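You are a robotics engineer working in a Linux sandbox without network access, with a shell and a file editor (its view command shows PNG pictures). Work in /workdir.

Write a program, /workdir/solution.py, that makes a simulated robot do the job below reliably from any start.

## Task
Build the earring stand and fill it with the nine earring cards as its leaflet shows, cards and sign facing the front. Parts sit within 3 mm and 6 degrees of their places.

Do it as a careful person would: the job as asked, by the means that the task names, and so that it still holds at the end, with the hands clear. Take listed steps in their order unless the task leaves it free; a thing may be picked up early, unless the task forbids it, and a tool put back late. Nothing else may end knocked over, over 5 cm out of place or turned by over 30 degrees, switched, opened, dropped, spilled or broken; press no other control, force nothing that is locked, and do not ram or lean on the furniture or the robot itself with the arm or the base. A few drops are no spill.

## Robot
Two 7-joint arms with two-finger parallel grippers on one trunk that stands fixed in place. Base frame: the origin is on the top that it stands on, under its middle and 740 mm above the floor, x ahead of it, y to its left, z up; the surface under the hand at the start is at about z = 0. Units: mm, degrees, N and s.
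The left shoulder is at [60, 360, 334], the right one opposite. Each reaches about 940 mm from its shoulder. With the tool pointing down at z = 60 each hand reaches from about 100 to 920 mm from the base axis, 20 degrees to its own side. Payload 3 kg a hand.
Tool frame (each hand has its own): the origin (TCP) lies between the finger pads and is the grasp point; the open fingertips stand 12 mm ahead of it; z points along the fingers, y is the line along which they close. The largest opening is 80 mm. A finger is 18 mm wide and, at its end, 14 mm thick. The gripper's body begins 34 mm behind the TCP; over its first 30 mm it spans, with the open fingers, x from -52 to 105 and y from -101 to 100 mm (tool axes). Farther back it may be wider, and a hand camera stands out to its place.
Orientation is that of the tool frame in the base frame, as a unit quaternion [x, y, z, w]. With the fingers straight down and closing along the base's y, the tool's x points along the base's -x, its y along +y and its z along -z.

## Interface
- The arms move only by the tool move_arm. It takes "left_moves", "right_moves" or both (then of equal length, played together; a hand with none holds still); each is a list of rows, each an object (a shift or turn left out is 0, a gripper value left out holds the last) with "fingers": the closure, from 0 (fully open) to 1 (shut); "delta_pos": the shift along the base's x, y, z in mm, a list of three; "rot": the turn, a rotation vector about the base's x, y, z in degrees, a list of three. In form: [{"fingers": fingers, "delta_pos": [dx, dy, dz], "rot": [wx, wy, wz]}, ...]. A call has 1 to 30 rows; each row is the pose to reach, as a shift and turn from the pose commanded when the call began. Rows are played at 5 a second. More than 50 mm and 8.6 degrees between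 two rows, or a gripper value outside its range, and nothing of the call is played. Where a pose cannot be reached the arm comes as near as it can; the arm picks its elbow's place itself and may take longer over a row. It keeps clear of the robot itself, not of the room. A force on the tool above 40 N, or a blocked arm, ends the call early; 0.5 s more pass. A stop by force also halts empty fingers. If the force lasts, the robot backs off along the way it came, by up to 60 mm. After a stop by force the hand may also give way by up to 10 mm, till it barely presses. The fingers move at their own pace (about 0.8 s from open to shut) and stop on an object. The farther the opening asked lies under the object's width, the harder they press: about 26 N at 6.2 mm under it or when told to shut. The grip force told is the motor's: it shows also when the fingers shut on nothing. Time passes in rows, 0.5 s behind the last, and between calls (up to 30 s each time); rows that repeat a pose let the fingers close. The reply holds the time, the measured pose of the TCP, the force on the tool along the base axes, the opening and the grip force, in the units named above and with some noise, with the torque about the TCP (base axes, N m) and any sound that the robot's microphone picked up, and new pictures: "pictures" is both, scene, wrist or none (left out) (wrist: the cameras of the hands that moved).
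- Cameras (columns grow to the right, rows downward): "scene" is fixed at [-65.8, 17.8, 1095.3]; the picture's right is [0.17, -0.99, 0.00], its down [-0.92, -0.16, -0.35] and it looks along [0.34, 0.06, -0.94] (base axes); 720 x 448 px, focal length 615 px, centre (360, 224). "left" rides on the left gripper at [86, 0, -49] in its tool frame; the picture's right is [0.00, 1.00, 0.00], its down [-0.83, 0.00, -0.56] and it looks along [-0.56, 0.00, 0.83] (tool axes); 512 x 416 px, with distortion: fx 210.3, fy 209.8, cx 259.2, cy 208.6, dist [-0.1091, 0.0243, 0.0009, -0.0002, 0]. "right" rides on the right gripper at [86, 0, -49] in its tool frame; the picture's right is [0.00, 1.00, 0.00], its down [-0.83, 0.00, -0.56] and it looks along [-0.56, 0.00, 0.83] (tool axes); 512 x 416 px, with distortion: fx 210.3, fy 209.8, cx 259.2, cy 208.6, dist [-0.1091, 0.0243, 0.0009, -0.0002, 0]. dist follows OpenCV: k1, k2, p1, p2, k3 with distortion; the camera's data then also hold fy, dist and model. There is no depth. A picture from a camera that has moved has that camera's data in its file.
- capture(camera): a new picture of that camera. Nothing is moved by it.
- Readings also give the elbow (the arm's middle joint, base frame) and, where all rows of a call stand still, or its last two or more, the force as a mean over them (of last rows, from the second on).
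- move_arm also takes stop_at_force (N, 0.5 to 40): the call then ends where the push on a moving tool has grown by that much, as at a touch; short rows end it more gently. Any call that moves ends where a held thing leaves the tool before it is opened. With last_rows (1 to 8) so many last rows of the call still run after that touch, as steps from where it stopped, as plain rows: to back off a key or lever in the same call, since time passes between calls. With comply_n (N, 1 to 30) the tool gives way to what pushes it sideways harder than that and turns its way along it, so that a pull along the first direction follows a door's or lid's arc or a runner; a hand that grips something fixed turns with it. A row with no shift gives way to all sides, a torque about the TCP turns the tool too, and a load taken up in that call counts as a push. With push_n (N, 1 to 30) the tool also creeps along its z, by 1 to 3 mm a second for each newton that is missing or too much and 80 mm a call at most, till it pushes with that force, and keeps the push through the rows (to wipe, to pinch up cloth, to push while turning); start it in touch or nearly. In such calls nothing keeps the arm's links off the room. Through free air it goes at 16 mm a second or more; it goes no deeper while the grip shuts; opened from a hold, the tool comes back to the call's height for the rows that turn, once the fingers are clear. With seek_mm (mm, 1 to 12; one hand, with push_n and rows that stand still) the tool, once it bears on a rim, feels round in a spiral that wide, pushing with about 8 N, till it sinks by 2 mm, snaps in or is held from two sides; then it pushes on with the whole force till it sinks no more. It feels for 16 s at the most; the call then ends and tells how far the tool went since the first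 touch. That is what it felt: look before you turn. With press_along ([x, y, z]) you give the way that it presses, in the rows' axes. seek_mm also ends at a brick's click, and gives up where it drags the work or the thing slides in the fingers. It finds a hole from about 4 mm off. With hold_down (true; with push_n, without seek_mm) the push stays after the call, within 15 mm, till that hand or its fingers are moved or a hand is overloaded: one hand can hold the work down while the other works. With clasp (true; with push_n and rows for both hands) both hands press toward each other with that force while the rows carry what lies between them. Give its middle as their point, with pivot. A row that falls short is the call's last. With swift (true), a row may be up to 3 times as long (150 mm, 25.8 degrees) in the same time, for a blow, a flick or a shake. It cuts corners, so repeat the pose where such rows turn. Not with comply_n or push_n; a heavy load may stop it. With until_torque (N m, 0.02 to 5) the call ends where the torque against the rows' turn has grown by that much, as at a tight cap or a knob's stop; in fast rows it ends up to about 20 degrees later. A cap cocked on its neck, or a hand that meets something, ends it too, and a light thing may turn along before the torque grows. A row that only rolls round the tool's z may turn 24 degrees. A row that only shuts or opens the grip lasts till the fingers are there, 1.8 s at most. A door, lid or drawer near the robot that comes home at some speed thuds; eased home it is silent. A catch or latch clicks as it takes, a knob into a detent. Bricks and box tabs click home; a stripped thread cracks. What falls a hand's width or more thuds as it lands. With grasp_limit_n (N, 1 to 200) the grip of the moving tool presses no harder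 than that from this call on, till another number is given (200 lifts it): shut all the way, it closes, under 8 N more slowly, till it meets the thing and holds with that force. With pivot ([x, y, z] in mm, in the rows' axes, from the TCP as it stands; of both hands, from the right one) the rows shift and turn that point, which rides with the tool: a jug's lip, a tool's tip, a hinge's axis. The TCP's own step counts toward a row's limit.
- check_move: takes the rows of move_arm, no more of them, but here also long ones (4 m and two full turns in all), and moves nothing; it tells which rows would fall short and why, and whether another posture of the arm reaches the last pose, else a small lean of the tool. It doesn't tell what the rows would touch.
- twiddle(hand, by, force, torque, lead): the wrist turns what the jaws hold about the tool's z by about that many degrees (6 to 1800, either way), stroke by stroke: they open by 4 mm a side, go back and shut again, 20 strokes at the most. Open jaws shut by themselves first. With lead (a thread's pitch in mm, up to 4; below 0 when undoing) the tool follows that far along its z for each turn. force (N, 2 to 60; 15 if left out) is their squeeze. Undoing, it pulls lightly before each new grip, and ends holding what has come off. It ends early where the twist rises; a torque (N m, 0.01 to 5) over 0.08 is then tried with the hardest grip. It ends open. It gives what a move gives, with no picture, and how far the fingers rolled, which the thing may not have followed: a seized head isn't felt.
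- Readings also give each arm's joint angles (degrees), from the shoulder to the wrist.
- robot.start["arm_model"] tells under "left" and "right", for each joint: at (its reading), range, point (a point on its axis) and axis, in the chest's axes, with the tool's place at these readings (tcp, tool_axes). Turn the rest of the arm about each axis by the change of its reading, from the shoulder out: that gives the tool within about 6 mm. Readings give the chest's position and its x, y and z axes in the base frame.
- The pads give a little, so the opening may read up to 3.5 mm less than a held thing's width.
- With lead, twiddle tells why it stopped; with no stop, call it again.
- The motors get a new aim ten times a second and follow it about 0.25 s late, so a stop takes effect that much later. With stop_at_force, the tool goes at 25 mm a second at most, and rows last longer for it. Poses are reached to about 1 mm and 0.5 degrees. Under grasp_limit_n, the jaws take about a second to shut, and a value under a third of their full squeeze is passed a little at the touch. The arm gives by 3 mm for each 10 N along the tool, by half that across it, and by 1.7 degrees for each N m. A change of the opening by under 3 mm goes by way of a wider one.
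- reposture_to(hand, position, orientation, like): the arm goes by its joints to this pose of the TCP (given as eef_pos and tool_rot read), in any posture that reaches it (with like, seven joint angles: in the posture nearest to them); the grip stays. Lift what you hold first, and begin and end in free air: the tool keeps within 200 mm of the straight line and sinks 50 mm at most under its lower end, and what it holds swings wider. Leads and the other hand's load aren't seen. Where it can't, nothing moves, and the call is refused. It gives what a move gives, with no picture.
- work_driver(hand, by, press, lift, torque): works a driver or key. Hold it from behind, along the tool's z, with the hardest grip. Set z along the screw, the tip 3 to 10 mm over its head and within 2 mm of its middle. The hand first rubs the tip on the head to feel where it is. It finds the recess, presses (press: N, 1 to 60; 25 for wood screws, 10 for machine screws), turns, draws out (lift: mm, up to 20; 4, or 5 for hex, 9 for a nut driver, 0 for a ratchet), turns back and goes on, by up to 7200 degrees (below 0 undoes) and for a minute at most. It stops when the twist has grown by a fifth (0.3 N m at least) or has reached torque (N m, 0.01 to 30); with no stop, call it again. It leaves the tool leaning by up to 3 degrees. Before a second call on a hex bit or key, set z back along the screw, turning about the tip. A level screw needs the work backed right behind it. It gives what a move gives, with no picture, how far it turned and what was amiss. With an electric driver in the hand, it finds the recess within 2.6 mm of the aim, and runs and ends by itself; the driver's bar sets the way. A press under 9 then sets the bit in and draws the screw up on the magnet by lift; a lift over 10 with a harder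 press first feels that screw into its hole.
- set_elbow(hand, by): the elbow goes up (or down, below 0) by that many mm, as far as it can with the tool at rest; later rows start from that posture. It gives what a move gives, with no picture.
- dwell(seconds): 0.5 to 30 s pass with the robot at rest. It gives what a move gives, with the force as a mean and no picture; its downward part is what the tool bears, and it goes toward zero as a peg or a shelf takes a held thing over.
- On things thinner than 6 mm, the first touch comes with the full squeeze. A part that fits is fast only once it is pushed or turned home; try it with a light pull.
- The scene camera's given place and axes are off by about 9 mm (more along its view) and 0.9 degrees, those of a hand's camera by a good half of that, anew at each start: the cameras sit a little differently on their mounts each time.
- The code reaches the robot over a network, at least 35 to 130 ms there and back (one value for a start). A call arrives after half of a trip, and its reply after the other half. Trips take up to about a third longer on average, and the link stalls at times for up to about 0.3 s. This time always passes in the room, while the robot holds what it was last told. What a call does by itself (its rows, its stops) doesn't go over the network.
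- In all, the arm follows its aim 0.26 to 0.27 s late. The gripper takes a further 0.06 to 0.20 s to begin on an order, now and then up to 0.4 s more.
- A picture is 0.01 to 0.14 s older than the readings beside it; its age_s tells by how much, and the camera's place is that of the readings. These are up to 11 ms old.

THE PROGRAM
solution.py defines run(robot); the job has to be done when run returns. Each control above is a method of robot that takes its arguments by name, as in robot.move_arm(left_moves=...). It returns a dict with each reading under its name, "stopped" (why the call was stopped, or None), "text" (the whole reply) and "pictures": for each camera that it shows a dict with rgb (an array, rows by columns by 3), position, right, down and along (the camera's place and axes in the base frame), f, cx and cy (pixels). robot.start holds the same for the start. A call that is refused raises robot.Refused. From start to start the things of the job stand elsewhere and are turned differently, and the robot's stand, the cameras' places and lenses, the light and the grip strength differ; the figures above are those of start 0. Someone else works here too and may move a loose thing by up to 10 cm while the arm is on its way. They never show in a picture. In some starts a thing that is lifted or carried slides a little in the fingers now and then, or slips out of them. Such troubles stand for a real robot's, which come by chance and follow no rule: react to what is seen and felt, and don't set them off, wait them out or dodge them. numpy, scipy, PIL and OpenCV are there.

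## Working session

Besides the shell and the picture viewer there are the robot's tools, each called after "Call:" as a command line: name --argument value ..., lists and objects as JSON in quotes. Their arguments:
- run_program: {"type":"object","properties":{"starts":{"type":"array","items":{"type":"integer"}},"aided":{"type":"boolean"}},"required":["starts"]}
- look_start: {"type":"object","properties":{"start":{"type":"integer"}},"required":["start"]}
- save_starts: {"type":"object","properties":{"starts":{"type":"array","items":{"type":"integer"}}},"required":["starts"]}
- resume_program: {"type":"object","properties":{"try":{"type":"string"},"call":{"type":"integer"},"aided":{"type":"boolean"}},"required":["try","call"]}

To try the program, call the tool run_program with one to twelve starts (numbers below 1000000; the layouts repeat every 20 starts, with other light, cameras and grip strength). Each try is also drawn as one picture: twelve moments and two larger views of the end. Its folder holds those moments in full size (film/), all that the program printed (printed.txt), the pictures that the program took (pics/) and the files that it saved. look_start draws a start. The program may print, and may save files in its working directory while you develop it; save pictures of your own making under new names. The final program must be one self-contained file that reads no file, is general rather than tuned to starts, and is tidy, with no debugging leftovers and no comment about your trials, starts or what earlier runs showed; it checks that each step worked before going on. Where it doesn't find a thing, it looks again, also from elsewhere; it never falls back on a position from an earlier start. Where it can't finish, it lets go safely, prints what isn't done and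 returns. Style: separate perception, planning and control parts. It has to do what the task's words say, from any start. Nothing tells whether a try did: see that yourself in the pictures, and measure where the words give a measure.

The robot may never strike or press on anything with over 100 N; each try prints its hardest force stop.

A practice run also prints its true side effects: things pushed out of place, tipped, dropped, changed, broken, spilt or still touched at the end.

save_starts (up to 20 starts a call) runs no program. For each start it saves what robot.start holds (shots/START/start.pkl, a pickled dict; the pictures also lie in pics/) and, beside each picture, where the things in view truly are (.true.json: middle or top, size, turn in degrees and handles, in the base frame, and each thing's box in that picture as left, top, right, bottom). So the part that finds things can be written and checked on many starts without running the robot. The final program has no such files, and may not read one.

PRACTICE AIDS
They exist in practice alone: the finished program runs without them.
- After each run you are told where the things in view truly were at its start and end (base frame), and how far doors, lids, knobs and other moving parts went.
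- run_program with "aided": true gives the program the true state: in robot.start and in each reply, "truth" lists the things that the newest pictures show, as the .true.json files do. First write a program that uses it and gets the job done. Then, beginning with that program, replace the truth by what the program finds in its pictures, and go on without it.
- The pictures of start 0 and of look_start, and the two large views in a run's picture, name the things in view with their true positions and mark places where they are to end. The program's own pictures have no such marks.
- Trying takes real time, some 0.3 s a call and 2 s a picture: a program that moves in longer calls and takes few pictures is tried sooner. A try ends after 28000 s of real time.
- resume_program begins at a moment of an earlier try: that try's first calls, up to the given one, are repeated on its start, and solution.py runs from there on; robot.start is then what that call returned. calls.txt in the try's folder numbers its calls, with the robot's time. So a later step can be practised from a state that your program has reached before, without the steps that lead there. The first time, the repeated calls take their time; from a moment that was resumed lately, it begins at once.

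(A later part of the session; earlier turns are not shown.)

```bash
cd /workdir && cat dev/src/31_routes.py dev/src/32_grasps.py dev/src/33_places.py
```

```text
AMPLE = 30.0


def hand_room(gripper, tools, obstacles, enough=AMPLE):
    """The gap round the gripper at each of the poses."""
    return gripper.at(tools).gaps(obstacles, enough).reshape(len(tools), -1).min(1)


def link_room(chain, joints, gripper, obstacles):
    """For each posture the least gap of the arm's links to the obstacles, to each other and to the gripper."""
    balls, tools = chain.balls(joints), chain.tools(joints)
    middles, radii = balls[..., :3], balls[..., 3]
    outer = obstacles.distances(middles.reshape(-1, 3)).min(1).reshape(radii.shape) - radii
    trunk = np.concatenate([np.tile(chain.foot(), (len(balls), 1, 1)), balls[:, :7] + (0, 0, 0, 14)], axis=1)
    wrist = balls[:, -7:, None]
    folded = length(wrist[..., :3] - trunk[:, None, :, :3]) - wrist[..., 3] - trunk[:, None, :, 3]
    local = (trunk[..., :3] - tools[:, None, :3, 3]) @ tools[:, :3, :3]
    own = gripper.distances(local.reshape(-1, 3)).min(1).reshape(len(balls), -1) - trunk[..., 3]
    return np.min([outer.min(1), folded.min((1, 2)) - 2, own.min(1) - 10], axis=0)


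def nearest_posture(chain, tool, joints):
    postures = chain.postures(tool)
    return postures[length(postures - joints).argmin()] if len(postures) else None


def best_postures(arm, tools, gripper, obstacles):
    """The cost and the postures of the easiest way through a row of nearby poses, or None."""
    rows = [arm.chain.postures(tools[0])]
    for before, tool in zip(tools, tools[1:]):
        postures = arm.chain.postures(tool)
        if not len(postures) or not len(rows[0]):
            return None
        change = length(rows[-1][:, None] - postures)
        smooth = change.min(1) < 8 + np.dot(apart(before, tool), (0.5, 2.5))
        rows = [row[smooth] for row in rows + [postures[change.argmin(1)]]]
    if not len(rows[0]):
        return None
    cost = np.max([arm.chain.strain(row) for row in rows], axis=0) + length(rows[-1] - arm.joints) / 400
    order = np.argsort(cost)[::len(cost) // 24 + 1]
    room = np.min([link_room(arm.chain, row[order], gripper, obstacles) for row in rows], axis=0)
    cost = np.where(room > 4, cost[order] + 4 * np.maximum(1 - room / AMPLE, 0) ** 2, np.inf)
    return (cost.min(), [row[order[cost.argmin()]] for row in rows]) if np.isfinite(cost.min()) else None


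def cost_of(option):
    return option[0]


def cheapest_first(options, work_out):
    """Takes (rough cost, option) in rising order and yields (cost, result) in rising order.
    work_out(option) gives (further cost, result) or None, and is put off as long as can be."""
    ready = []
    for index, (rough, option) in enumerate(options):
        while ready and ready[0][0] <= rough + 0.5:
            yield heapq.heappop(ready)[::2]
        found = work_out(option)
        if found:
            heapq.heappush(ready, (rough + found[0], index, found[1]))
    yield from (entry[::2] for entry in sorted(ready))


class Router:
    """Finds a way for one arm, as a row of postures between which its joints turn evenly.
    `barred` are pairs of postures between which the robot has refused to move."""

    def __init__(self, scene, arm, barred=()):
        self.chain, self.start, self.barred = arm.chain, arm.joints, barred
        self.gripper, self.obstacles = arm.gripper(), scene.obstacles(arm)

    def room(self, joints, enough=AMPLE):
        return np.c_[hand_room(self.gripper, self.chain.tools(joints), self.obstacles, enough),
                     link_room(self.chain, joints, self.gripper, self.obstacles)]

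    def is_clear(self, a, b):
        legs = itertools.pairwise([a, *self.split(a, b)]) if self.barred else ()
        if any(np.abs(np.subtract(leg, pair)).max() < 0.1 * np.abs(leg[1] - leg[0]).max() + 1
               for leg in legs for pair in self.barred):
            return False
        joints = np.linspace(a, b, int(np.abs(b - a).max() / 3) + 3)
        room = self.room(joints)
        gone = np.linspace(0, np.abs(b - a).max(), len(joints))[:, None]
        needed = np.minimum(room[0] + 0.4 * gone, room[-1] + 0.4 * gone[::-1]) - 4
        return np.all(room > np.clip(needed, np.minimum(np.minimum(room[0], room[-1]) - 1, 2), (22, 6)))

    def escape(self, joints, random):
        """Yields postures that lead step by step from a tight one into ever more room."""
        for step in (25, 35, 50, 70, 90):
            tool = self.chain.tools(joints)[0]
            tools = [shift(*random.normal(step * Z / 2, step)) @ tool @ turn(*random.normal(0, step / 12, 3)) for _ in range(14)]
            near = np.concatenate([self.chain.postures(other) for other in (tool, *tools)])
            near = np.r_[[joints], near[np.abs(near - joints).max(1) < 10 + step / 4][::2]]
            room = np.sqrt(np.clip(self.room(near, 120), 0, 120)).prod(1)
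            joints = next((other for other in near[np.argsort(-room)[:24:3]] if self.is_clear(joints, other)), joints)
            yield joints

    def way_points(self, goal):
        """Ever more postures that a way may lead through: none, those round its ends, any near it."""
        yield []
        lifted = [nearest_posture(self.chain, shift(*by) @ self.chain.tools(end)[0], end) for end in (self.start, goal)
                  for by in ((0, 0, 25), (0, 0, 55), (0, 0, 100), (0, 0, 170), (40, 0, 260))]
        yield [joints for joints in lifted if joints is not None and self.room(joints).min() > 3]
        random = np.random.default_rng(len(self.barred))
        for spread in (12, 25, 40):
            yield [joints for end in (self.start, goal) for joints in self.escape(end, random)]
            near = self.start + random.uniform(0, 1, (10, 1)) * (goal - self.start) + random.normal(0, spread, (10, 7))
            near = np.r_[[PARKED], np.clip(near - (0, 0, 0, 20, 0, 0, 0), self.chain.low + 8, self.chain.high - 8)]
            yield list(near[self.room(near).min(1) > 15])

    def route(self, goal):
        nodes, known = [self.start, goal], {}
        for more in self.way_points(goal):
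            nodes += more
            queue, done = [(0.0, [0])], set()
            while queue:
                cost, path = heapq.heappop(queue)
                leg = tuple(path[-2:])
                if path[-1] in done:
                    continue
                if leg not in known:
                    known[leg] = len(leg) == 1 or self.is_clear(nodes[leg[0]], nodes[leg[1]])
                if not known[leg]:
                    continue
                if path[-1] == 1:
                    return [joints for a, b in zip(path, path[1:]) for joints in self.split(nodes[a], nodes[b])]
                done.add(path[-1])
                for k in set(range(len(nodes))) - done:
                    heapq.heappush(queue, (cost + 30 + length(nodes[k] - nodes[path[-1]]), path + [k]))
        return None

    def split(self, a, b):
        """Cuts a leg into pieces on which the tool keeps near the straight line."""
        places = self.chain.tools(np.linspace(a, b, 9))[:, :3, 3]
        bow = length(places - np.linspace(places[0], places[-1], 9)).max()
        if bow < 150 and places[:, 2].min() > min(places[0, 2], places[-1, 2]) - 35:
            return [b]
        return self.split(a, (a + b) / 2) + self.split((a + b) / 2, b)


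@dataclass
class Sight:
    """A wish for a picture: of which points, along which compass direction and dip, and from how far.
    `swing` tells how freely the direction may differ, `roll_cost` how firm the wish for the camera's roll is."""
    points: np.ndarray
    azimuth: float
    dip: float
    distance: float
    swing: float = 30.0
    roll: float = 180.0
    roll_cost: float = 0.3


def face_sights(part):
    """Wishes for a picture of either broad side of a part in the air."""
    normal = part.pose[:3, part.shape.size.argmin()]
    return [Sight(carry(part.pose, part.shape.inner[:12]), np.degrees(np.arctan2(y, x)),
                  np.clip(np.degrees(np.arcsin(-z)), 20, 70), 110 + part.shape.size.max() / 2) for x, y, z in (normal, -normal)]


def viewpoints(scene, arm, sight, subjects, partner_postures):
    """Yields (cost, posture) for pictures that come near the wish. The subjects don't count as hiding the points."""
    obstacles, gripper = scene.obstacles(arm, (), partner_postures), arm.gripper()
    cover = Solids.join([solids_of(thing for thing in scene.things if thing not in subjects), scene.partner(arm).solids()])
    points = np.reshape(sight.points, (-1, 3))
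    rolls = {sight.roll + off: sight.roll_cost * abs(off) / 90 for off in range(-135, 181, 45)}
    to_tool = np.array([turn(y=90) @ turn(z=roll - 90) @ turn(x=-15) @ inverse(arm.mount) for roll in rolls])
    options = []
    for swung, dipped, farther in itertools.product(np.arange(-2, 2.1, 0.5), (-12, 0, 12, 24), (1, 1.3, 1.7)):
        eye = (shift(*points.mean(0)) @ turn(z=sight.azimuth + swung * sight.swing) @ turn(y=sight.dip + dipped)
               @ shift(-sight.distance * farther))
        cost = swung ** 2 + (dipped / 15) ** 2 + 4 * (farther - 1) + 8 * cover.hide(eye[:3, 3], points).mean()
        options += [(cost + extra, tool) for extra, tool in zip(rolls.values(), eye @ to_tool)]

    def work_out(tool):
        found = hand_room(gripper, [tool], obstacles)[0] > 18 and best_postures(arm, [tool], gripper, obstacles)
        return found and (found[0], found[1][0])

    return cheapest_first(sorted(options, key=cost_of), work_out)
TILTS = both_ways(0, 8, 16, 21, 27, 35, 45, 60)
FEW_TILTS = both_ways(0, 25, 50)


@dataclass(eq=False)
class Grasp:
    """The tool's pose in a part's frame, the part's width between the fingers, and the opening to come with.
    With `rock` the hand comes leaning to one finger's side, and the closing fingers rock the part on its edge."""
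    pose: np.ndarray
    width: float
    opening: float
    cost: float
    rock: float = 0.0

    @property
    def edgewise(self):
        """Whether the fingers hold a plate by its edges."""
        return self.width > 40


def pinches(along, across, width, points, tilts=FEW_TILTS, spare=20.0):
    """Yields grasps that come along one axis and close across another, at points (x, y, z, cost)."""
    for (*point, cost), side, tilt in itertools.product(points, SIDES, tilts):
        pose = pose_of(point, np.c_[np.cross(side * across, along), side * across, along]) @ turn(y=tilt)
        yield Grasp(pose, width, min(width + spare, WIDEST), cost + (tilt / 40) ** 2)


def spread_out(x, offsets, z, cost=0.0):
    return [(x, y, z, cost + abs(y) / 25) for y in both_ways(*offsets)]


def cheek_grasps():
    yield from pinches(-Z, Y, 6, [(32, 0, 105, 0), (47, 0, 101, 0.7), (-14, 0, 74, 0.5), (-52, 0, 36, 2)], TILTS)
    yield from pinches(-X, Y, 6, [(51, 0, 100, 1), (51, 0, 65, 0), (51, 0, 32, 1)])
    yield from pinches(X, Y, 6, [(-51, 0, 32, 1)])
    yield from pinches(Z, Y, 6, [(-35, 0, 12, 1), (35, 0, 12, 1)])
    for side, (y, tilts, cost) in itertools.product(SIDES, ((1, both_ways(0, 25), 1), (FINGERTIP - 4, both_ways(0, 10), 3))):
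        yield from pinches(-side * Y, X, 41.2, [(43, side * y, 101, cost)], tilts)
        yield from pinches(-side * Y, Z, 52, [(-38, side * y, 26, cost + 1)], tilts)


def rail_grasps():
    yield from pinches(-Z, X, 18, spread_out(0, (0, 20, 40, 60, 74), 17.5), both_ways(0, 8, 16, 25), 14)
    yield from pinches(Z, X, 18, spread_out(0, (0, 40, 70), 1.5), both_ways(0, 20), 14)
    for side in SIDES:
        yield from pinches(-side * X, Z, 19, spread_out(8 * side, (0, 30, 70), 9.5), both_ways(0, 20), 14)


def post_grasps():
    for yaw in range(0, 180, 30):
        yield from pinches(-Z, radial(yaw), 12, [(0, 0, 196, 0)], both_ways(0, 12, 25, 45), 18)
        for side in SIDES:
            out = side * radial(yaw + 90)
            points = [(*(5 * out + z * Z), cost) for z, cost in ((194, 3), (106, 1), (50, 2))]
            yield from pinches(-out, radial(yaw), 12, points, both_ways(0, 20), 18)


def sign_grasps():
    yield from pinches(-Z, X, 22, spread_out(0, (0, 20, 40), 27), TILTS, 18)
    for grasp, rock in itertools.product(pinches(-Z, X, 22, spread_out(0, (0, 20, 40), 27), [0], 18), both_ways(7, 14, 20)):
        yield replace(grasp, rock=rock, opening=grasp.opening + abs(rock), cost=grasp.cost + abs(rock) / 5)
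    yield from pinches(Z, X, 22, spread_out(0, (0, 40), 9))
    for side in SIDES:
        yield from pinches(-side * Y, X, 22, [(0, 68 * side, 18, 2)])
        yield from pinches(-side * X, Z, 36, spread_out(5 * side, (0, 40), 18))


def card_grasps():
    yield from pinches(-Z, X, 1.5, spread_out(0, (0, 13), 62) + spread_out(0, (0, 13), 67, 0.8), TILTS)
    yield from pinches(Z, X, 1.5, spread_out(0, (0, 13), 2, 0.5))
    yield from pinches(-Z, Y, 50, [(0, 0, 56, 2)], spare=16)
    for side in SIDES:
        yield from pinches(-side * Y, X, 1.5, [(0, 21 * side, 60, 1), (0, 21 * side, 8, 1)])
        yield from pinches(-side * Y, X, 1.5, [(0, 24 * side, 65, 1.5)], both_ways(24, 30))
        for x, cost in ((2, 2), (FINGERTIP - 2, 4)):
            yield from pinches(-side * X, Y, 50, [(side * x, 0, z, cost) for z in (14, 33)], [0], 16)
            yield from pinches(-side * X, Z, 66, [(side * x, 0, 33, cost + 1)], [0])


def fitting(shape, grasps):
    """Those grasps at which nothing but the finger pads meets the part."""
    return [grasp for grasp in grasps
            if hand_room(Solids.join([HAND, CAMERA]), [grasp.pose], shape.solids)[0] > 4
            and (shape is POST or hand_room(finger_solids(grasp.width + 1), [grasp.pose], shape.solids)[0] > 0)]


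@dataclass
class Handling:
    """How a kind of part is gripped and set in place."""
    grasps: list
    yaws: tuple        # turns about its upright that leave it the same
    depth: float       # from the first touch down to its seat
    push: float        # the force in N at which a descent stops
    sight: tuple       # azimuth to either side, dip and distance for the other hand's camera


HANDLING = {
    CHEEK: Handling(fitting(CHEEK, cheek_grasps()), (0,), 20, 9.0, (75, 30, 170)),
    RAIL: Handling(fitting(RAIL, rail_grasps()), (0, 180), 13, 5.0, (55, 30, 230)),
    POST: Handling(fitting(POST, post_grasps()), tuple(range(0, 360, 30)), 20, 7.0, (100, 30, 190)),
    SIGN: Handling(fitting(SIGN, sign_grasps()), (0,), 20, 6.0, (50, 10, 190)),
    **dict.fromkeys(CARDS.values(), Handling(fitting(CARDS["hoop"], card_grasps()), (0,), 10, 3.5, (30, 25, 140))),
}


def backed_off(tool, distance):
    return tool @ shift(z=-distance)


@functools.cache
def sharing(shape, grasp):
    """The grasps with which the other hand can come and hold a part that is held with this one."""
    grasps = [other for other in HANDLING[shape].grasps if not other.rock]
    hand = hand_solids(grasp.opening).at([grasp.pose, backed_off(grasp.pose, 30)])
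    free = []
    for opening in {other.opening for other in grasps}:
        alike = [other for other in grasps if other.opening == opening]
        for distance in (0, 30):
            tools = [backed_off(other.pose, distance) for other in alike]
            alike = tools and list(itertools.compress(alike, hand_room(hand_solids(opening), tools, hand, 8) > 7))
        free += alike
    return free
HOVER = 20.0
LEAFLET_ROWS = (("hoop", "drop", "hoop"), ("daisy", "hoop", "daisy"), ("drop", "daisy", "drop"))
# From the top row down: how far the cards lean forward in the slot and above it, so that the hand misses the rows behind.
CARD_LEANS = ((2.0, 0.0), (4.0, -3.0), (7.0, 7.0))
SIGN_HEIGHT = 198.0


@dataclass(eq=False)
class Place:
    """A place for a part: for which shape, its pose in the base's frame, and the places that bear it."""
    name: str
    shape: Shape
    base: Thing
    local: np.ndarray
    bearers: tuple = ()
    leans: tuple = (0.0, 0.0)
    part: Thing = None

    @property
    def hover(self):
        return HANDLING[self.shape].depth + HOVER

    def turn_of(self, part):
        """Of the turns that leave the part the same, the one that brings it nearest to the place's pose."""
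        turns = [turn(z=yaw) for yaw in HANDLING[self.shape].yaws]
        return min(turns, key=lambda turned: apart(part.pose @ turned, self.base.pose @ self.local)[1])

    def seat(self):
        """Where the part's foot belongs, given how its bearers sit."""
        pose = self.base.pose @ self.local
        if self.bearers:
            tops = [carry(bearer.part.pose - self.base.pose @ bearer.local, bearer.shape.high * Z) for bearer in self.bearers]
            pose[:2, 3] += np.mean(tops, axis=0)[:2]
        return pose

    def at_rest(self):
        return self.seat() @ CARD_AT_REST if self.shape in CARDS.values() else self.seat()

    def holds(self, part):
        """Whether the part stands here the right way round, with its whole foot on the seat."""
        off = inverse(self.seat()) @ part.pose @ self.turn_of(part)
        return (length(off[:2, 3]) < 3 and np.abs(carry(off, self.shape.corners[::2])[:, 2]).max() < 2.5
                and off[0, 0] > 0.95 and off[2, 2] > 0.985)

    def height_of(self, part):
        return (inverse(self.seat()) @ part.pose)[2, 3]

    def above(self, height):
        """The part's pose on its way down, at a height above the seat."""
        return self.seat() @ turn(y=-np.interp(height, (0, self.hover), self.leans)) @ shift(z=height)

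    def way_in(self):
        """The part's poses from just above the first touch to a little under its seat.
        A card goes in with one corner first, and that corner is led to the slot's end."""
        depth = HANDLING[self.shape].depth
        if self.shape not in CARDS.values():
            return [self.above(depth + 4), self.above(-1.5)]
        tipped = turn_about(self.shape.low * Y, x=6)
        return [self.above(depth + 4) @ shift(y=3) @ tipped, self.above(depth - 3.5) @ shift(y=3) @ tipped,
                self.above(depth - 3.5) @ shift(y=-1.2) @ tipped, self.above(depth - 4) @ shift(y=-0.8), self.above(-1.5)]

    def sights(self, farther, swing):
        """Wishes for a picture of the place with the part's foot over it, from either side."""
        azimuth, dip, distance = HANDLING[self.shape].sight
        foot = self.shape.corners[::2] * 0.85
        points = np.concatenate([carry(self.above(height), foot) for height in (self.hover - HOVER + 3, self.hover + 15)])
        return [Sight(points, heading(self.base.pose) + side * azimuth, dip, distance * farther, swing) for side in SIDES]


def leaflet_steps(base):
    """The places that each of the leaflet's steps fills."""
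    words = {1: "left", 0: "middle", -1: "right"}
    cheeks = [Place(f"{words[side]} cheek", CHEEK, base, shift(-8.3, 97 * side, 6)) for side in SIDES]
    rails = [Place(f"{level} rail", RAIL, base, shift(x - 8.2, 0, z - 7), tuple(cheeks))
             for level, (x, z) in zip(("bottom", "middle", "top"), STEPS)]
    rows = [[Place(f"{words[side]} card on the {rail.name}", CARDS[kind], base,
                   rail.local @ shift(0, CARD_PITCH * side, 9), (rail,), leans) for side, kind in zip(words, kinds)]
            for rail, kinds, leans in zip(rails[::-1], LEAFLET_ROWS, CARD_LEANS)]
    posts = [Place(f"{words[side]} post", POST, base, shift(70, 60 * side, 6)) for side in SIDES]
    return [cheeks, rails, *rows, posts, [Place("sign", SIGN, base, shift(70, 0, SIGN_HEIGHT), tuple(posts))]]
```

```bash
cd /workdir && cat dev/src/34_transfers.py dev/src/40_control.py dev/x_debug.py dev/x_job.py
```

```text
RELEASE = 12.0
BACK_OFF = 55.0
HANDOVER_COST = 7.0


def gripping_pose(part, grasp):
    """Where the tool has to be. A part that leans in a slot will be set upright by the fingers."""
    upright = shift(*part.pose[:3, 3]) @ turn(z=heading(part.pose))
    tool = (upright if part.carrier and not grasp.edgewise else part.pose) @ grasp.pose
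    return tool @ turn_about((0, np.sign(grasp.rock) * grasp.width / 2, tool[2, 3]), x=grasp.rock)


def raised(tool, distance):
    """The tool moved as nearly upward as it can go with a part between its open fingers."""
    across = tool[:3, 1]
    return shift(*(distance * unit(Z - across * across[2] - 0.02 * tool[:3, 2]))) @ tool


@dataclass
class Reach:
    """A straight way for a hand, from a pose in free air to one at the work: the poses, postures and cost."""
    tools: list
    postures: list
    cost: float


class Reacher:
    """Judges straight ways for one arm that handles a part. The other arm is parked, or in the given postures."""

    def __init__(self, scene, arm, part, partner_postures=None):
        cards = [thing for thing in scene.things if thing.shape in CARDS.values() and thing is not part]
        firm = scene.obstacles(arm, [part, *cards], partner_postures or [PARKED])
        self.arm, self.part, self.deliveries = arm, part, {}
        # A card in a slot rocks out of the way.
        self.obstacles = Solids.join([firm, solids_of(cards).grown(-3)])

    def reach(self, way, opening, tips=0.0):
        """The Reach along that way, or None. The fingers may meet something with their last `tips` mm."""
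        hand = hand_solids(opening, FINGERTIP - tips)
        gaps = hand.at([*way, between(*way, 0.5)]).gaps(self.obstacles, 15).reshape(3, -1).min(0)
        body, fingers = gaps[:-6].min(), gaps[-6:].min()
        found = body > 2 and fingers > 1.5 and best_postures(self.arm, way, hand, self.obstacles)
        tightness = 3 * (1 - body / 15) ** 2 + 3 * max(1 - fingers / 5, 0) ** 2
        return Reach(way, found[1], tightness + found[0]) if found else None

    def fetch(self, grasp):
        """The way to take the part with that grasp, or None. A part that lies flat is taken with the tips on the ground."""
        tool = gripping_pose(self.part, grasp)
        tips = 4.5 if abs(self.part.pose[2, 2]) < 0.5 else 0.0
        if tool[2, 2] > 0.1 or grasp.rock and self.part.pose[2, 3] > 3:
            return None
        reaches = [self.reach([raised(tool, lift), tool], grasp.opening, tips) for lift in (60, 36)]
        return min(filter(None, reaches), key=lambda reach: reach.cost + (reach is reaches[1]), default=None)

    def delivery(self, place, grasp):
        """The way to set the part in its place with that grasp, or None."""
        poses = [turn(z=yaw) @ grasp.pose for yaw in HANDLING[place.shape].yaws]
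        key = place, min(tuple(pose.round(2).ravel()) for pose in poses)
        if key not in self.deliveries:
            reaches = [self.reach([place.above(place.hover) @ pose, place.above(0) @ pose], grasp.width + RELEASE)
                       for pose in poses if abs(pose[2, 1]) < 0.1]
            self.deliveries[key] = min(filter(None, reaches), key=lambda reach: reach.cost, default=None)
        return self.deliveries[key]


def meeting_poses(giver, held, taken):
    """(Cost, pose) for the poses of a part between the arms at which each hand comes from its own side."""
    wrists = [carry(grasp.pose, -150 * Z) for grasp in (held, taken)]
    level = pose_of((0, 0, 0), Rotation.align_vectors([giver.side * Y], [wrists[0] - wrists[1]])[0].as_matrix())
    level = level @ shift(*-(held.pose + taken.pose)[:3, 3] / 2)
    poses = []
    for x, z, yaw, roll in itertools.product((330, 420, 510), (230, 310, 400), both_ways(0, 25), range(0, 360, 30)):
        pose = shift(x, 0, z) @ turn(z=yaw) @ turn(y=roll) @ level
        pointing = (pose @ (held.pose + taken.pose))[:3, 2] / 2
        poses.append((z / 150 + abs(yaw) / 50 - 2 * dot(pointing, unit(X - Z)), pose))
    return sorted(poses, key=cost_of)[:120]


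class Relay:
    """Plans how a part gets to its place: in the hand that takes it up, or passed from hand to hand.
    A hold is an arm with a grasp; `failures` are the (part, arm, grasp) with which something has gone wrong."""

    def __init__(self, scene, part, place, failures=()):
        self.scene, self.part, self.place = scene, part, place
        self.failed = [hold for other, *hold in failures if other is part]
        self.reachers = {arm: Reacher(scene, arm, part) for arm in scene.arms.values()}

    def penalty(self, arm, grasp):
        return sum(2 + 4 * (failed_grasp is grasp) for failed_arm, failed_grasp in self.failed if failed_arm is arm)

    def holds(self):
        """Yields (cost still to come, hold) for the holds from which the part can get to its place, the cheapest first."""
        queue, order, done = [], itertools.count(), set()

        def put(cost, stage, *hold):
            if hold not in done or stage == "passed on":
                heapq.heappush(queue, (cost, next(order), stage, hold))

        for arm, grasp in itertools.product(self.reachers, HANDLING[self.part.shape].grasps):
            put(grasp.cost + self.penalty(arm, grasp), "untried", arm, grasp)
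        while queue:
            cost, _, stage, (arm, grasp) = heapq.heappop(queue)
            if stage == "untried":
                reach = self.reachers[arm].delivery(self.place, grasp)
                if reach:
                    put(cost + reach.cost, "good", arm, grasp)
            elif stage == "passed on":
                giver = self.scene.partner(arm)
                for other in sharing(self.part.shape, grasp):
                    put(cost + other.cost + self.penalty(giver, other), "good", giver, other)
            elif (arm, grasp) not in done:
                done.add((arm, grasp))
                yield cost, (arm, grasp)
                put(cost + HANDOVER_COST, "passed on", arm, grasp)

    def fetches(self):
        """Yields (cost, (part, arm, grasp, reach)) for the ways to take the part up."""
        def work_out(hold):
            reach = self.reachers[hold[0]].fetch(hold[1])
            return reach and (reach.cost, (self.part, *hold, reach))

        return cheapest_first(self.holds(), work_out)

    def delivery(self, arm):
        return self.reachers[arm].delivery(self.place, arm.held)

    def meeting(self, giver, grasp):
        """(Cost, (grasp, the giver's reach, the taker's reach)) for handing the part over to that grasp, or None."""
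        def work_out(pose):
            given, taken = ([backed_off(pose @ g.pose, BACK_OFF), pose @ g.pose] for g in (giver.held, grasp))
            reacher = self.reachers[giver]
            give = (hand_room(giver.gripper(), given, reacher.obstacles).min() > 25
                    and reacher.reach(given, giver.grasp.opening))
            take = give and Reacher(self.scene, self.scene.partner(giver), self.part, give.postures[1:]).reach(taken, grasp.opening)
            return take and (give.cost + take.cost, (grasp, give, take))

        return next(cheapest_first(meeting_poses(giver, giver.held, grasp), work_out), None)

    def handover(self, giver):
        """(Grasp, the giver's reach, the taker's reach) for the best handover, or None if none is worth while."""
        direct, free = self.delivery(giver), sharing(self.part.shape, giver.held)
        limit = direct.cost + self.penalty(giver, giver.grasp) - HANDOVER_COST if direct else np.inf
        holds = itertools.takewhile(lambda hold: cost_of(hold) < limit, self.holds() if limit > 0 else ())
        meetings = (self.meeting(giver, grasp) for _, (arm, grasp) in holds if arm is not giver and grasp in free)
        return next((meeting[1] for meeting in itertools.islice(meetings, 25) if meeting), None)


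def ways_down(scene, arm):
    """Yields reaches that bring the load down to the table, the farthest from other things first."""
    reacher = Reacher(scene, arm, arm.load)
    height = max(carry(arm.grip, arm.load.shape.corners)[:, 2].max(), FINGERTIP)
    spots = lattice(range(260, 560, 50), arm.side * np.arange(-150, 500, 50), [0])
    room = solids_of(thing for thing in scene.things if thing is not arm.load).distances(spots).min(1)
    for spot, yaw in itertools.product(spots[np.argsort(-room)[:30]], range(0, 360, 90)):
        tool = shift(*spot) @ turn(z=yaw) @ turn(y=180)
        if reach := reacher.reach([backed_off(tool, height + 60), backed_off(tool, height + 5)], WIDEST):
            yield reach


def fetches_for(scene, place, failures=()):
    """Like Relay.fetches, for any spare part that suits the place. Parts that stand close to an arm's column
    count as cheaper, since they block their neighbours and can't be set in with just any grasp.
    So does a loose part that has given trouble, since it may lie in the way."""
    def fetches(part):
        distance = min(length((part.middle - arm.chain.shoulder)[:2]) for arm in scene.arms.values())
        bonus = np.interp(distance, (100, 208, 235), (16, 12, 0))
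        bonus += 25 * (not part.carrier and any(part in failure for failure in failures))
        return ((cost - bonus, fetch) for cost, fetch in Relay(scene, part, place, failures).fetches())

    spare = [thing for thing in scene.things if thing.shape is place.shape and thing.carrier is not place.base]
    return heapq.merge(*map(fetches, spare), key=cost_of)


def easiest_order(scene, places):
    """The cost and the order in which the places are filled most easily, found by playing each order through."""
    orders = []
    for place in places:
        for cost, (part, *_) in itertools.islice(fetches_for(scene, place), 1):
            things = [replace(part, pose=place.at_rest(), carrier=place.base) if thing is part else thing
                      for thing in scene.things]
            further, order = easiest_order(replace(scene, things=things), [other for other in places if other is not place])
            orders.append((cost + further, [place] + order))
    return min(orders, key=cost_of, default=(100 * len(places), places))
# ======================================================================================================
# Control
# ======================================================================================================

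TOUCHED, LOST, SHORT = "as much as was asked", "left the tool", "out of reach"


def rows_to(start, goal, pace):
    """The rows of a straight move by `pace` mm a row, and two more in which the tool settles."""
    step = np.r_[goal[:3, 3] - start[:3, 3], six_of(goal @ inverse(start))[3:]]
    count = int(np.clip(np.ceil(max(length(step[:3]) / pace, length(step[3:]) / 3)), 1, 28))
    return [{"delta_pos": (step[:3] * share).tolist(), "rot": (step[3:] * share).tolist()}
            for share in np.minimum(np.arange(1, count + 3) / count, 1)]


class Driver:
    """Moves the arms, takes pictures and keeps the scene in step with the readings."""

    def __init__(self, robot):
        self.robot = robot
        start = robot.start
        arms = {hand: Arm(hand, Chain(start["arm_model"][hand], start["chest position"])) for hand in HANDS}
        self.scene = Scene(arms)
        self.read(start)
        for arm in arms.values():
            arm.aim = arm.tool

    def read(self, reply):
        """Takes the readings over, and notices a load that is gone."""
        for hand, arm in self.scene.arms.items():
            arm.tool = pose_of(reply[hand + "_eef_pos"], Rotation.from_quat(reply[hand + "_tool_rot"]).as_matrix())
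            arm.joints = np.array(reply[hand + "_joint angles"], float)
            arm.opening = reply[hand + "_width"]
        if arm := self.scene.loaded_arm():
            part = arm.load
            part.pose = arm.tool @ arm.grip
            if arm.opening < 0.4 * part.shape.size.min():
                arm.load, part.pose = None, shift(z=-part.corners[:, 2].min()) @ part.pose
                raise Trouble(f"the {part.name} slipped out of the fingers")

    def hindrance(self, reply, arm, goal):
        """Reads the reply to a move. Returns what stopped the move or cut it short, or None."""
        hindrance = reply["stopped"] or (SHORT if SHORT in reply["text"] else None)
        try:
            self.read(reply)
        finally:
            arm.aim = arm.tool if hindrance else goal
        if hindrance and LOST in hindrance:
            self.rest(1.0)
        return hindrance

    def play(self, arm, rows, goal, **options):
        return self.hindrance(self.robot.move_arm(**{arm.hand + "_moves": rows}, **options), arm, goal)

    def turn_joints(self, arm, joints):
        tool = arm.chain.tools(joints)[0]
        reply = self.robot.reposture_to(hand=arm.hand, position=tool[:3, 3].tolist(), like=joints.tolist(),
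                                        orientation=Rotation.from_matrix(tool[:3, :3]).as_quat().tolist())
        return self.hindrance(reply, arm, tool)

    def rest(self, seconds=0.5):
        self.read(self.robot.dwell(seconds=seconds))

    def look(self, arm):
        return self.view_in(self.robot.capture(camera=arm.hand), arm)

    def view_in(self, reply, arm):
        picture = reply["pictures"][arm.hand]
        axes = Rotation.from_matrix(np.transpose([picture[key] for key in ("right", "down", "along")])).as_matrix()
        tool = pose_of(arm.tool[:3, 3], axes @ GIVEN_MOUNT[:3, :3].T)
        own = Solids.join([HAND, finger_solids(arm.opening)]).at(tool)
        cover = Solids.join([own, Solids.balls(arm.chain.foot()), self.scene.partner(arm).solids()])
        return View(picture, tool, arm.mount, cover)

    def reposture(self, arm, joints):
        """Turns the joints evenly to a posture, or glides there if it is near. Tells whether the arm got there.
        An arm that meets something goes back."""
        start, tool = arm.joints, arm.chain.tools(joints)[0]
        try:
            hindrance = self.turn_joints(arm, joints)
        except self.robot.Refused:
            return np.abs(joints - start).max() < 20 and not self.play(arm, rows_to(arm.aim, tool, 8), tool)
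        if hindrance and LOST not in hindrance:
            with contextlib.suppress(self.robot.Refused):
                self.turn_joints(arm, start)
            raise Trouble(f"the {arm.hand} arm was stopped on its way")
        return not hindrance and np.abs(arm.joints - joints).max() < 12

    def travel(self, arm, goal):
        """Takes the arm to a posture through free air. Tells whether it got there."""
        barred = []
        while len(barred) < 4:
            route = Router(self.scene, arm, barred).route(goal)
            if route is None:
                break
            legs = itertools.pairwise([arm.joints, *route])
            missed = next((leg for leg in legs if not self.reposture(arm, leg[1])), None)
            if missed is None:
                return True
            barred.append(missed)
        return False

    def go(self, arm, goal):
        if not self.travel(arm, goal):
            raise Trouble(f"the {arm.hand} arm finds no way")

    def glide(self, arm, goal, pace=6.0, guard=None):
        """Moves the tool straight to a pose, by `pace` mm a row. Tells whether a push of `guard` N stopped it."""
        start = arm.aim
        hindrance = self.play(arm, rows_to(start, goal, pace), goal, **({"stop_at_force": guard} if guard else {}))
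        if hindrance and TOUCHED in hindrance:
            way = unit((goal - start)[:3, 3])
            arm.aim = pose_of(start[:3, 3] + way * dot(way, (arm.tool - start)[:3, 3]), arm.tool[:3, :3])
            return True
        if hindrance and LOST in hindrance:
            return self.glide(arm, goal, pace, guard)
        if hindrance or max(apart(arm.tool, goal)) > 6:
            raise Trouble(f"the {arm.hand} hand did not get through")
        return False

    def circle_down(self, arm, down=1.8, radius=0.7):
        """Presses lightly down while going round a small circle, which eases a part off a chamfer."""
        steps = [radius * radial(60 * k) - down * min(k / 3, 1) * Z for k in range(9)] + [-down * Z] * 2
        self.play(arm, [{"delta_pos": step.tolist()} for step in steps], shift(z=-down) @ arm.aim)

    def set_fingers(self, arm, opening):
        for _ in range(2):
            if abs(opening - arm.opening) < 1 or not self.play(arm, [{"fingers": 1 - opening / WIDEST}] * 2, arm.aim):
                return

    def grip(self, arm, part, grasp):
        """Shuts the fingers on the part, which they bring to their middle, and checks its width."""
        off = six_of(inverse(gripping_pose(part, grasp)) @ arm.tool) * (1, 0, 1, 0, 1, 0)
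        self.set_fingers(arm, 0)
        if not max(grasp.width - 3.5, 0.4 * grasp.width) < arm.opening < grasp.width + 2.5:
            self.set_fingers(arm, grasp.opening)
            raise Trouble(f"the fingers missed the {part.name}")
        self.scene.partner(arm).load = part.carrier = None
        arm.load, arm.grasp, arm.grip = part, grasp, inverse(grasp.pose @ motion(off))

    def release(self, arm, part):
        """Opens the fingers, well clear of the part if there is room for that."""
        obstacles = self.scene.obstacles(arm, [part])
        openings = np.minimum(arm.grasp.width + np.array([40, 26, RELEASE]), WIDEST).tolist()
        roomy = (opening for opening in openings if hand_room(finger_solids(opening), [arm.tool], obstacles)[0] > 4)
        arm.load = None
        self.set_fingers(arm, next(roomy, openings[-1]))

    def park(self, arm):
        return np.abs(arm.joints - PARKED).max() < 12 or self.travel(arm, PARKED)

    def make_way_for(self, arm):
        """Parks the other arm. This one steps aside for it if need be."""
        partner = self.scene.partner(arm)
        if not (self.park(partner) or self.park(arm) and self.park(partner)):
            raise Trouble(f"the {partner.hand} arm finds no way aside")

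    def aim_camera(self, arm, sights, subjects=(), partner_postures=None):
        """Takes the hand's camera to where it comes near one of the wishes. Tells whether it got there."""
        options = heapq.merge(*(viewpoints(self.scene, arm, sight, subjects, partner_postures) for sight in sights), key=cost_of)
        return any(self.travel(arm, joints) for _, joints in itertools.islice(options, 5))

    def clear_look(self, arm):
        """A picture from where the hand is, once it is at rest, with empty fingers wide open if there is room."""
        roomy = hand_room(finger_solids(WIDEST), [arm.tool], self.scene.obstacles(arm))[0] > 5
        if roomy and not arm.load and arm.opening < WIDEST - 2:
            self.set_fingers(arm, WIDEST)
        else:
            self.rest()
        return self.look(arm)
import os,re,pickle,time,traceback
np.set_printoptions(suppress=True,precision=2,linewidth=200)
DBG=dict(views=[],fits=[],marks=[],truth=[]); _out=open('dbg.txt','w')
def P(*a): print(re.sub(r'\[ ','[',re.sub(' +',' ',' '.join(map(str,a)))),file=_out,flush=True)
def _shape(s):
    for k,v in {**globals(),**CARDS}.items():
        if v is s: return k
    return tuple(np.c_[s.low,s.high].ravel())
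def _things(T): return [(t.name,_shape(t.shape),t.pose.copy()) for t in T]
def snap(tag):
    sc=DBG.get('scene')
    if not sc: return
    ix=lambda t: sc.things.index(t) if t in sc.things else None
    DBG.setdefault('snaps',[]).append(dict(tag=tag,things=_things(sc.things),carriers=[ix(t.carrier) for t in sc.things],fixtures=vars(sc.fixtures),place=DBG.get('place'),
        parts=[ix(p.part) for p in itertools.chain(*getattr(DBG.get('builder'),'steps',[]))],
        arms={h:dict(mount=a.mount.copy(),tool=a.tool,aim=a.aim,joints=a.joints,opening=a.opening,load=ix(a.load),grip=a.grip,grasp=a.grasp and vars(a.grasp)) for h,a in sc.arms.items()}))
    return len(DBG['snaps'])-1
class _Robot:
    def __init__(s,r): s.r=r; s.start=r.start; s.Refused=r.Refused; s.n=0; s.t=0; s.last=r.start
    def __getattr__(s,k):
        def f(**kw):
            s.n+=1; rec=dict(n=s.n,k=k,kw=kw,before={h:s.last[h+'_joint angles'] for h in HANDS},snap=len(DBG.get('snaps',[]))-1); DBG.setdefault('calls',[]).append(rec)
            try: rep=getattr(s.r,k)(**kw)
            except s.r.Refused as e: P('REFUSED',s.n,k,str(e)[:200],kw.get('hand'),s.last.get(kw.get('hand','')+'_joint angles'),np.round(kw.get('like',0),1).tolist()); raise
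            s.t=rep.get('t',s.t); s.last={**s.last,**rep}
            rec.update(after={h:s.last[h+'_joint angles'] for h in HANDS},t=s.t,stopped=rep.get('stopped'),short=re.findall('arm would meet [^;]*',rep['text']))
            if k=='reposture_to' and not rep['stopped'] and np.abs(np.subtract(kw['like'],rec['after'][kw['hand']])).max()>4: P('NOTE unlike',s.n,np.round(kw['like']),np.round(rec['after'][kw['hand']]))
            if rep.get('stopped') and 'as much as was asked' not in rep['stopped']: P('STOPPED',s.n,k,rep['stopped'][:200])
            odd=[l for l in rep['text'].splitlines() if not l.startswith(('left_','right_','chest','t:','stopped','left joints allow','stops so far','right joints allow')) and k!='capture']
            if odd: P('TEXT',s.n,k,' | '.join(odd)[:200])
            if k=='capture' and 'truth' in rep: DBG['truth'].append((len(DBG['views']),rep['truth']))
            return rep
        return f
_look=Driver.look
def look(s,arm):
    v=_look(s,arm); v.index=len(DBG['views']); v.hand=arm.hand
    DBG['views'].append(dict(hand=arm.hand,call=s.robot.n,pic={k:x for k,x in v.picture.items() if k!='rgb'},tool=v.tool,cover=vars(v.cover))); DBG['scene']=s.scene
    return v
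Driver.look=look
_locate=locate
def locate(freedom,views,things,anchors=(),*m,**k):
    T=list(dict.fromkeys([*freedom.things,*things,*anchors]))
    rec=dict(before=_things(T),n=len(freedom.things),frame=freedom.frame,spread=freedom.spread,views=[v.index for v in views],anchors=[T.index(a) for a in anchors],mounts=[v.mount.copy() for v in views],slack0=[v.slack for v in views])
    a=_locate(freedom,views,things,anchors,*m,**k)
    rec.update(six=freedom.six,slack=[v.slack for v in views],agreed=a); DBG['fits'].append(rec)
    P(f'   fit{len(DBG["fits"])-1}',freedom.things[0].name,rec['views'],freedom.six,'agree %.2f doubt %.2f'%(a,freedom.doubt()))
    return a
def wrap(owner,name,show):
    f=getattr(owner,name) if owner else globals()[name]
    def g(*a,**k):
        r=f(*a,**k); show(r,*a,**k); return r
    setattr(owner,name,g) if owner else globals().__setitem__(name,g)
def debugged(main):
    def run(robot):
        r=_Robot(robot)
        try: main(r)
        except Exception as e: P('CRASH',traceback.format_exc()); print('CRASH',repr(e))
        finally:
            snap('end'); sc=DBG.pop('scene',None); DBG.pop('builder',None)
            if sc: DBG.update(things=_things(sc.things),mounts={h:a.mount for h,a in sc.arms.items()},start={k:v for k,v in robot.start.items() if k!='pictures'})
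            P('END cpu %.0f s, %d views, %d calls, t %.0f'%(time.process_time(),len(DBG['views']),r.n,r.t))
            pickle.dump(DBG,open('dbg.pkl','wb'))
    return run
def _pre(owner,name,show):
    f=getattr(owner,name)
    def g(*a,**k):
        show(*a,**k)
        try: return f(*a,**k)
        except Trouble as e:
            if not hasattr(e,'told'): e.told=1; P('TROUBLE in',name,e,'snap',snap('trouble'))
            raise
    setattr(owner,name,g)
def _g(g): return 'grasp %s %s w%g r%g'%(g.pose[:3,3],g.pose[:3,2],g.width,g.rock)
def _at(s): return 'call %d t %.0f snap %s'%(s.driver.robot.n,s.driver.robot.t,snap('at'))
_pre(Builder,'fill',lambda s,p:(DBG.update(place=p.name,builder=s),P('==',p.name,_at(s))))
_pre(Builder,'advance',lambda *a:0)
_pre(Builder,'inspect',lambda s:P('== inspect',_at(s)))
_pre(Builder,'fetch',lambda s,t,a,g,r:P(' FETCH',t.name,t.pose[:3,3],a.hand,_g(g),'cost %.1f'%r.cost,r.postures[1].round(),_at(s)))
_pre(Builder,'hand_over',lambda s,a,g,gi,ta:P(' HANDOVER from',a.hand,_g(g),'at',gi.tools[1][:3,3],'cost %.1f %.1f'%(gi.cost,ta.cost),_at(s)))
_pre(Builder,'deliver',lambda s,a,p,r:P(' DELIVER',a.hand,'cost %.1f'%r.cost,r.postures[1].round(),_at(s)))
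_pre(Builder,'set_down',lambda s,a:P('NOTE set_down',a.hand,_at(s)))
_pre(Survey,'find_moved',lambda s,t:P('NOTE find_moved',t.name,t.middle,_at(s)))
_pre(Survey,'find_fallen',lambda s,t,*a:P('NOTE find_fallen',t.name,t.middle,_at(s)))
wrap(Survey,'find_fallen',lambda r,s,t,*a:P('NOTE found',t.name,t.middle.round(1),'x',t.pose[:3,0],'z',t.pose[:3,2],_at(s)))
wrap(Survey,'find_moved',lambda r,s,t,*a:P('NOTE found',t.name,t.middle.round(1),round(heading(t.pose))))
wrap(Builder,'lower',lambda r,s,a,p,o:P(' LOWER',r,'h %.1f'%p.height_of(a.load)))
wrap(Place,'holds',lambda r,s,t:P(' holds' if r else 'NOTE not seated',six_of(inverse(s.seat())@t.pose@s.turn_of(t))))
_flip=settle_flip
def settle_flip(t,views,things,margin=0.):
    b=t.pose; ev=np.array([marking_evidence(t,b@f,views,things) for f in (shift(),*t.shape.flips)]); r=_flip(t,views,things,margin)
    if len(ev)>1: P('   flips' if b is t.pose else 'NOTE flipped',t.name,[v.index for v in views][-4:],ev)
    return r
def _glide(r,s,arm,goal,pace=12,guard=None,**k):
    if guard: P('  glide',s.robot.n,arm.hand[0],'TOUCH' if r else '','togo',(goal-arm.tool)[:3,3],'off',(arm.tool-arm.aim)[:3,3],six_of(arm.tool@inverse(arm.aim))[3:],'F',s.robot.last[arm.hand+'_wrist_force'],'w',arm.opening)
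wrap(Driver,'glide',_glide)
wrap(Driver,'grip',lambda r,s,arm,p,g:P('  grip',arm.opening,'F',s.robot.last[arm.hand+'_wrist_force'],s.robot.last[arm.hand+'_torque']))
wrap(Router,'route',lambda r,s,g: r is None and P('  NOROUTE',s.start.round(),g.round().tolist(),'snap',snap('noroute')))
wrap(Driver,'aim_camera',lambda r,s,arm,*a,**k: r or P('  NOVIEW',arm.hand,'snap',snap('noview')))
wrap(Driver,'circle_down',lambda r,s,arm:P('  circle off',(arm.tool-arm.aim)[:3,3],'F',s.robot.last[arm.hand+'_wrist_force']))
run=debugged(run)
```

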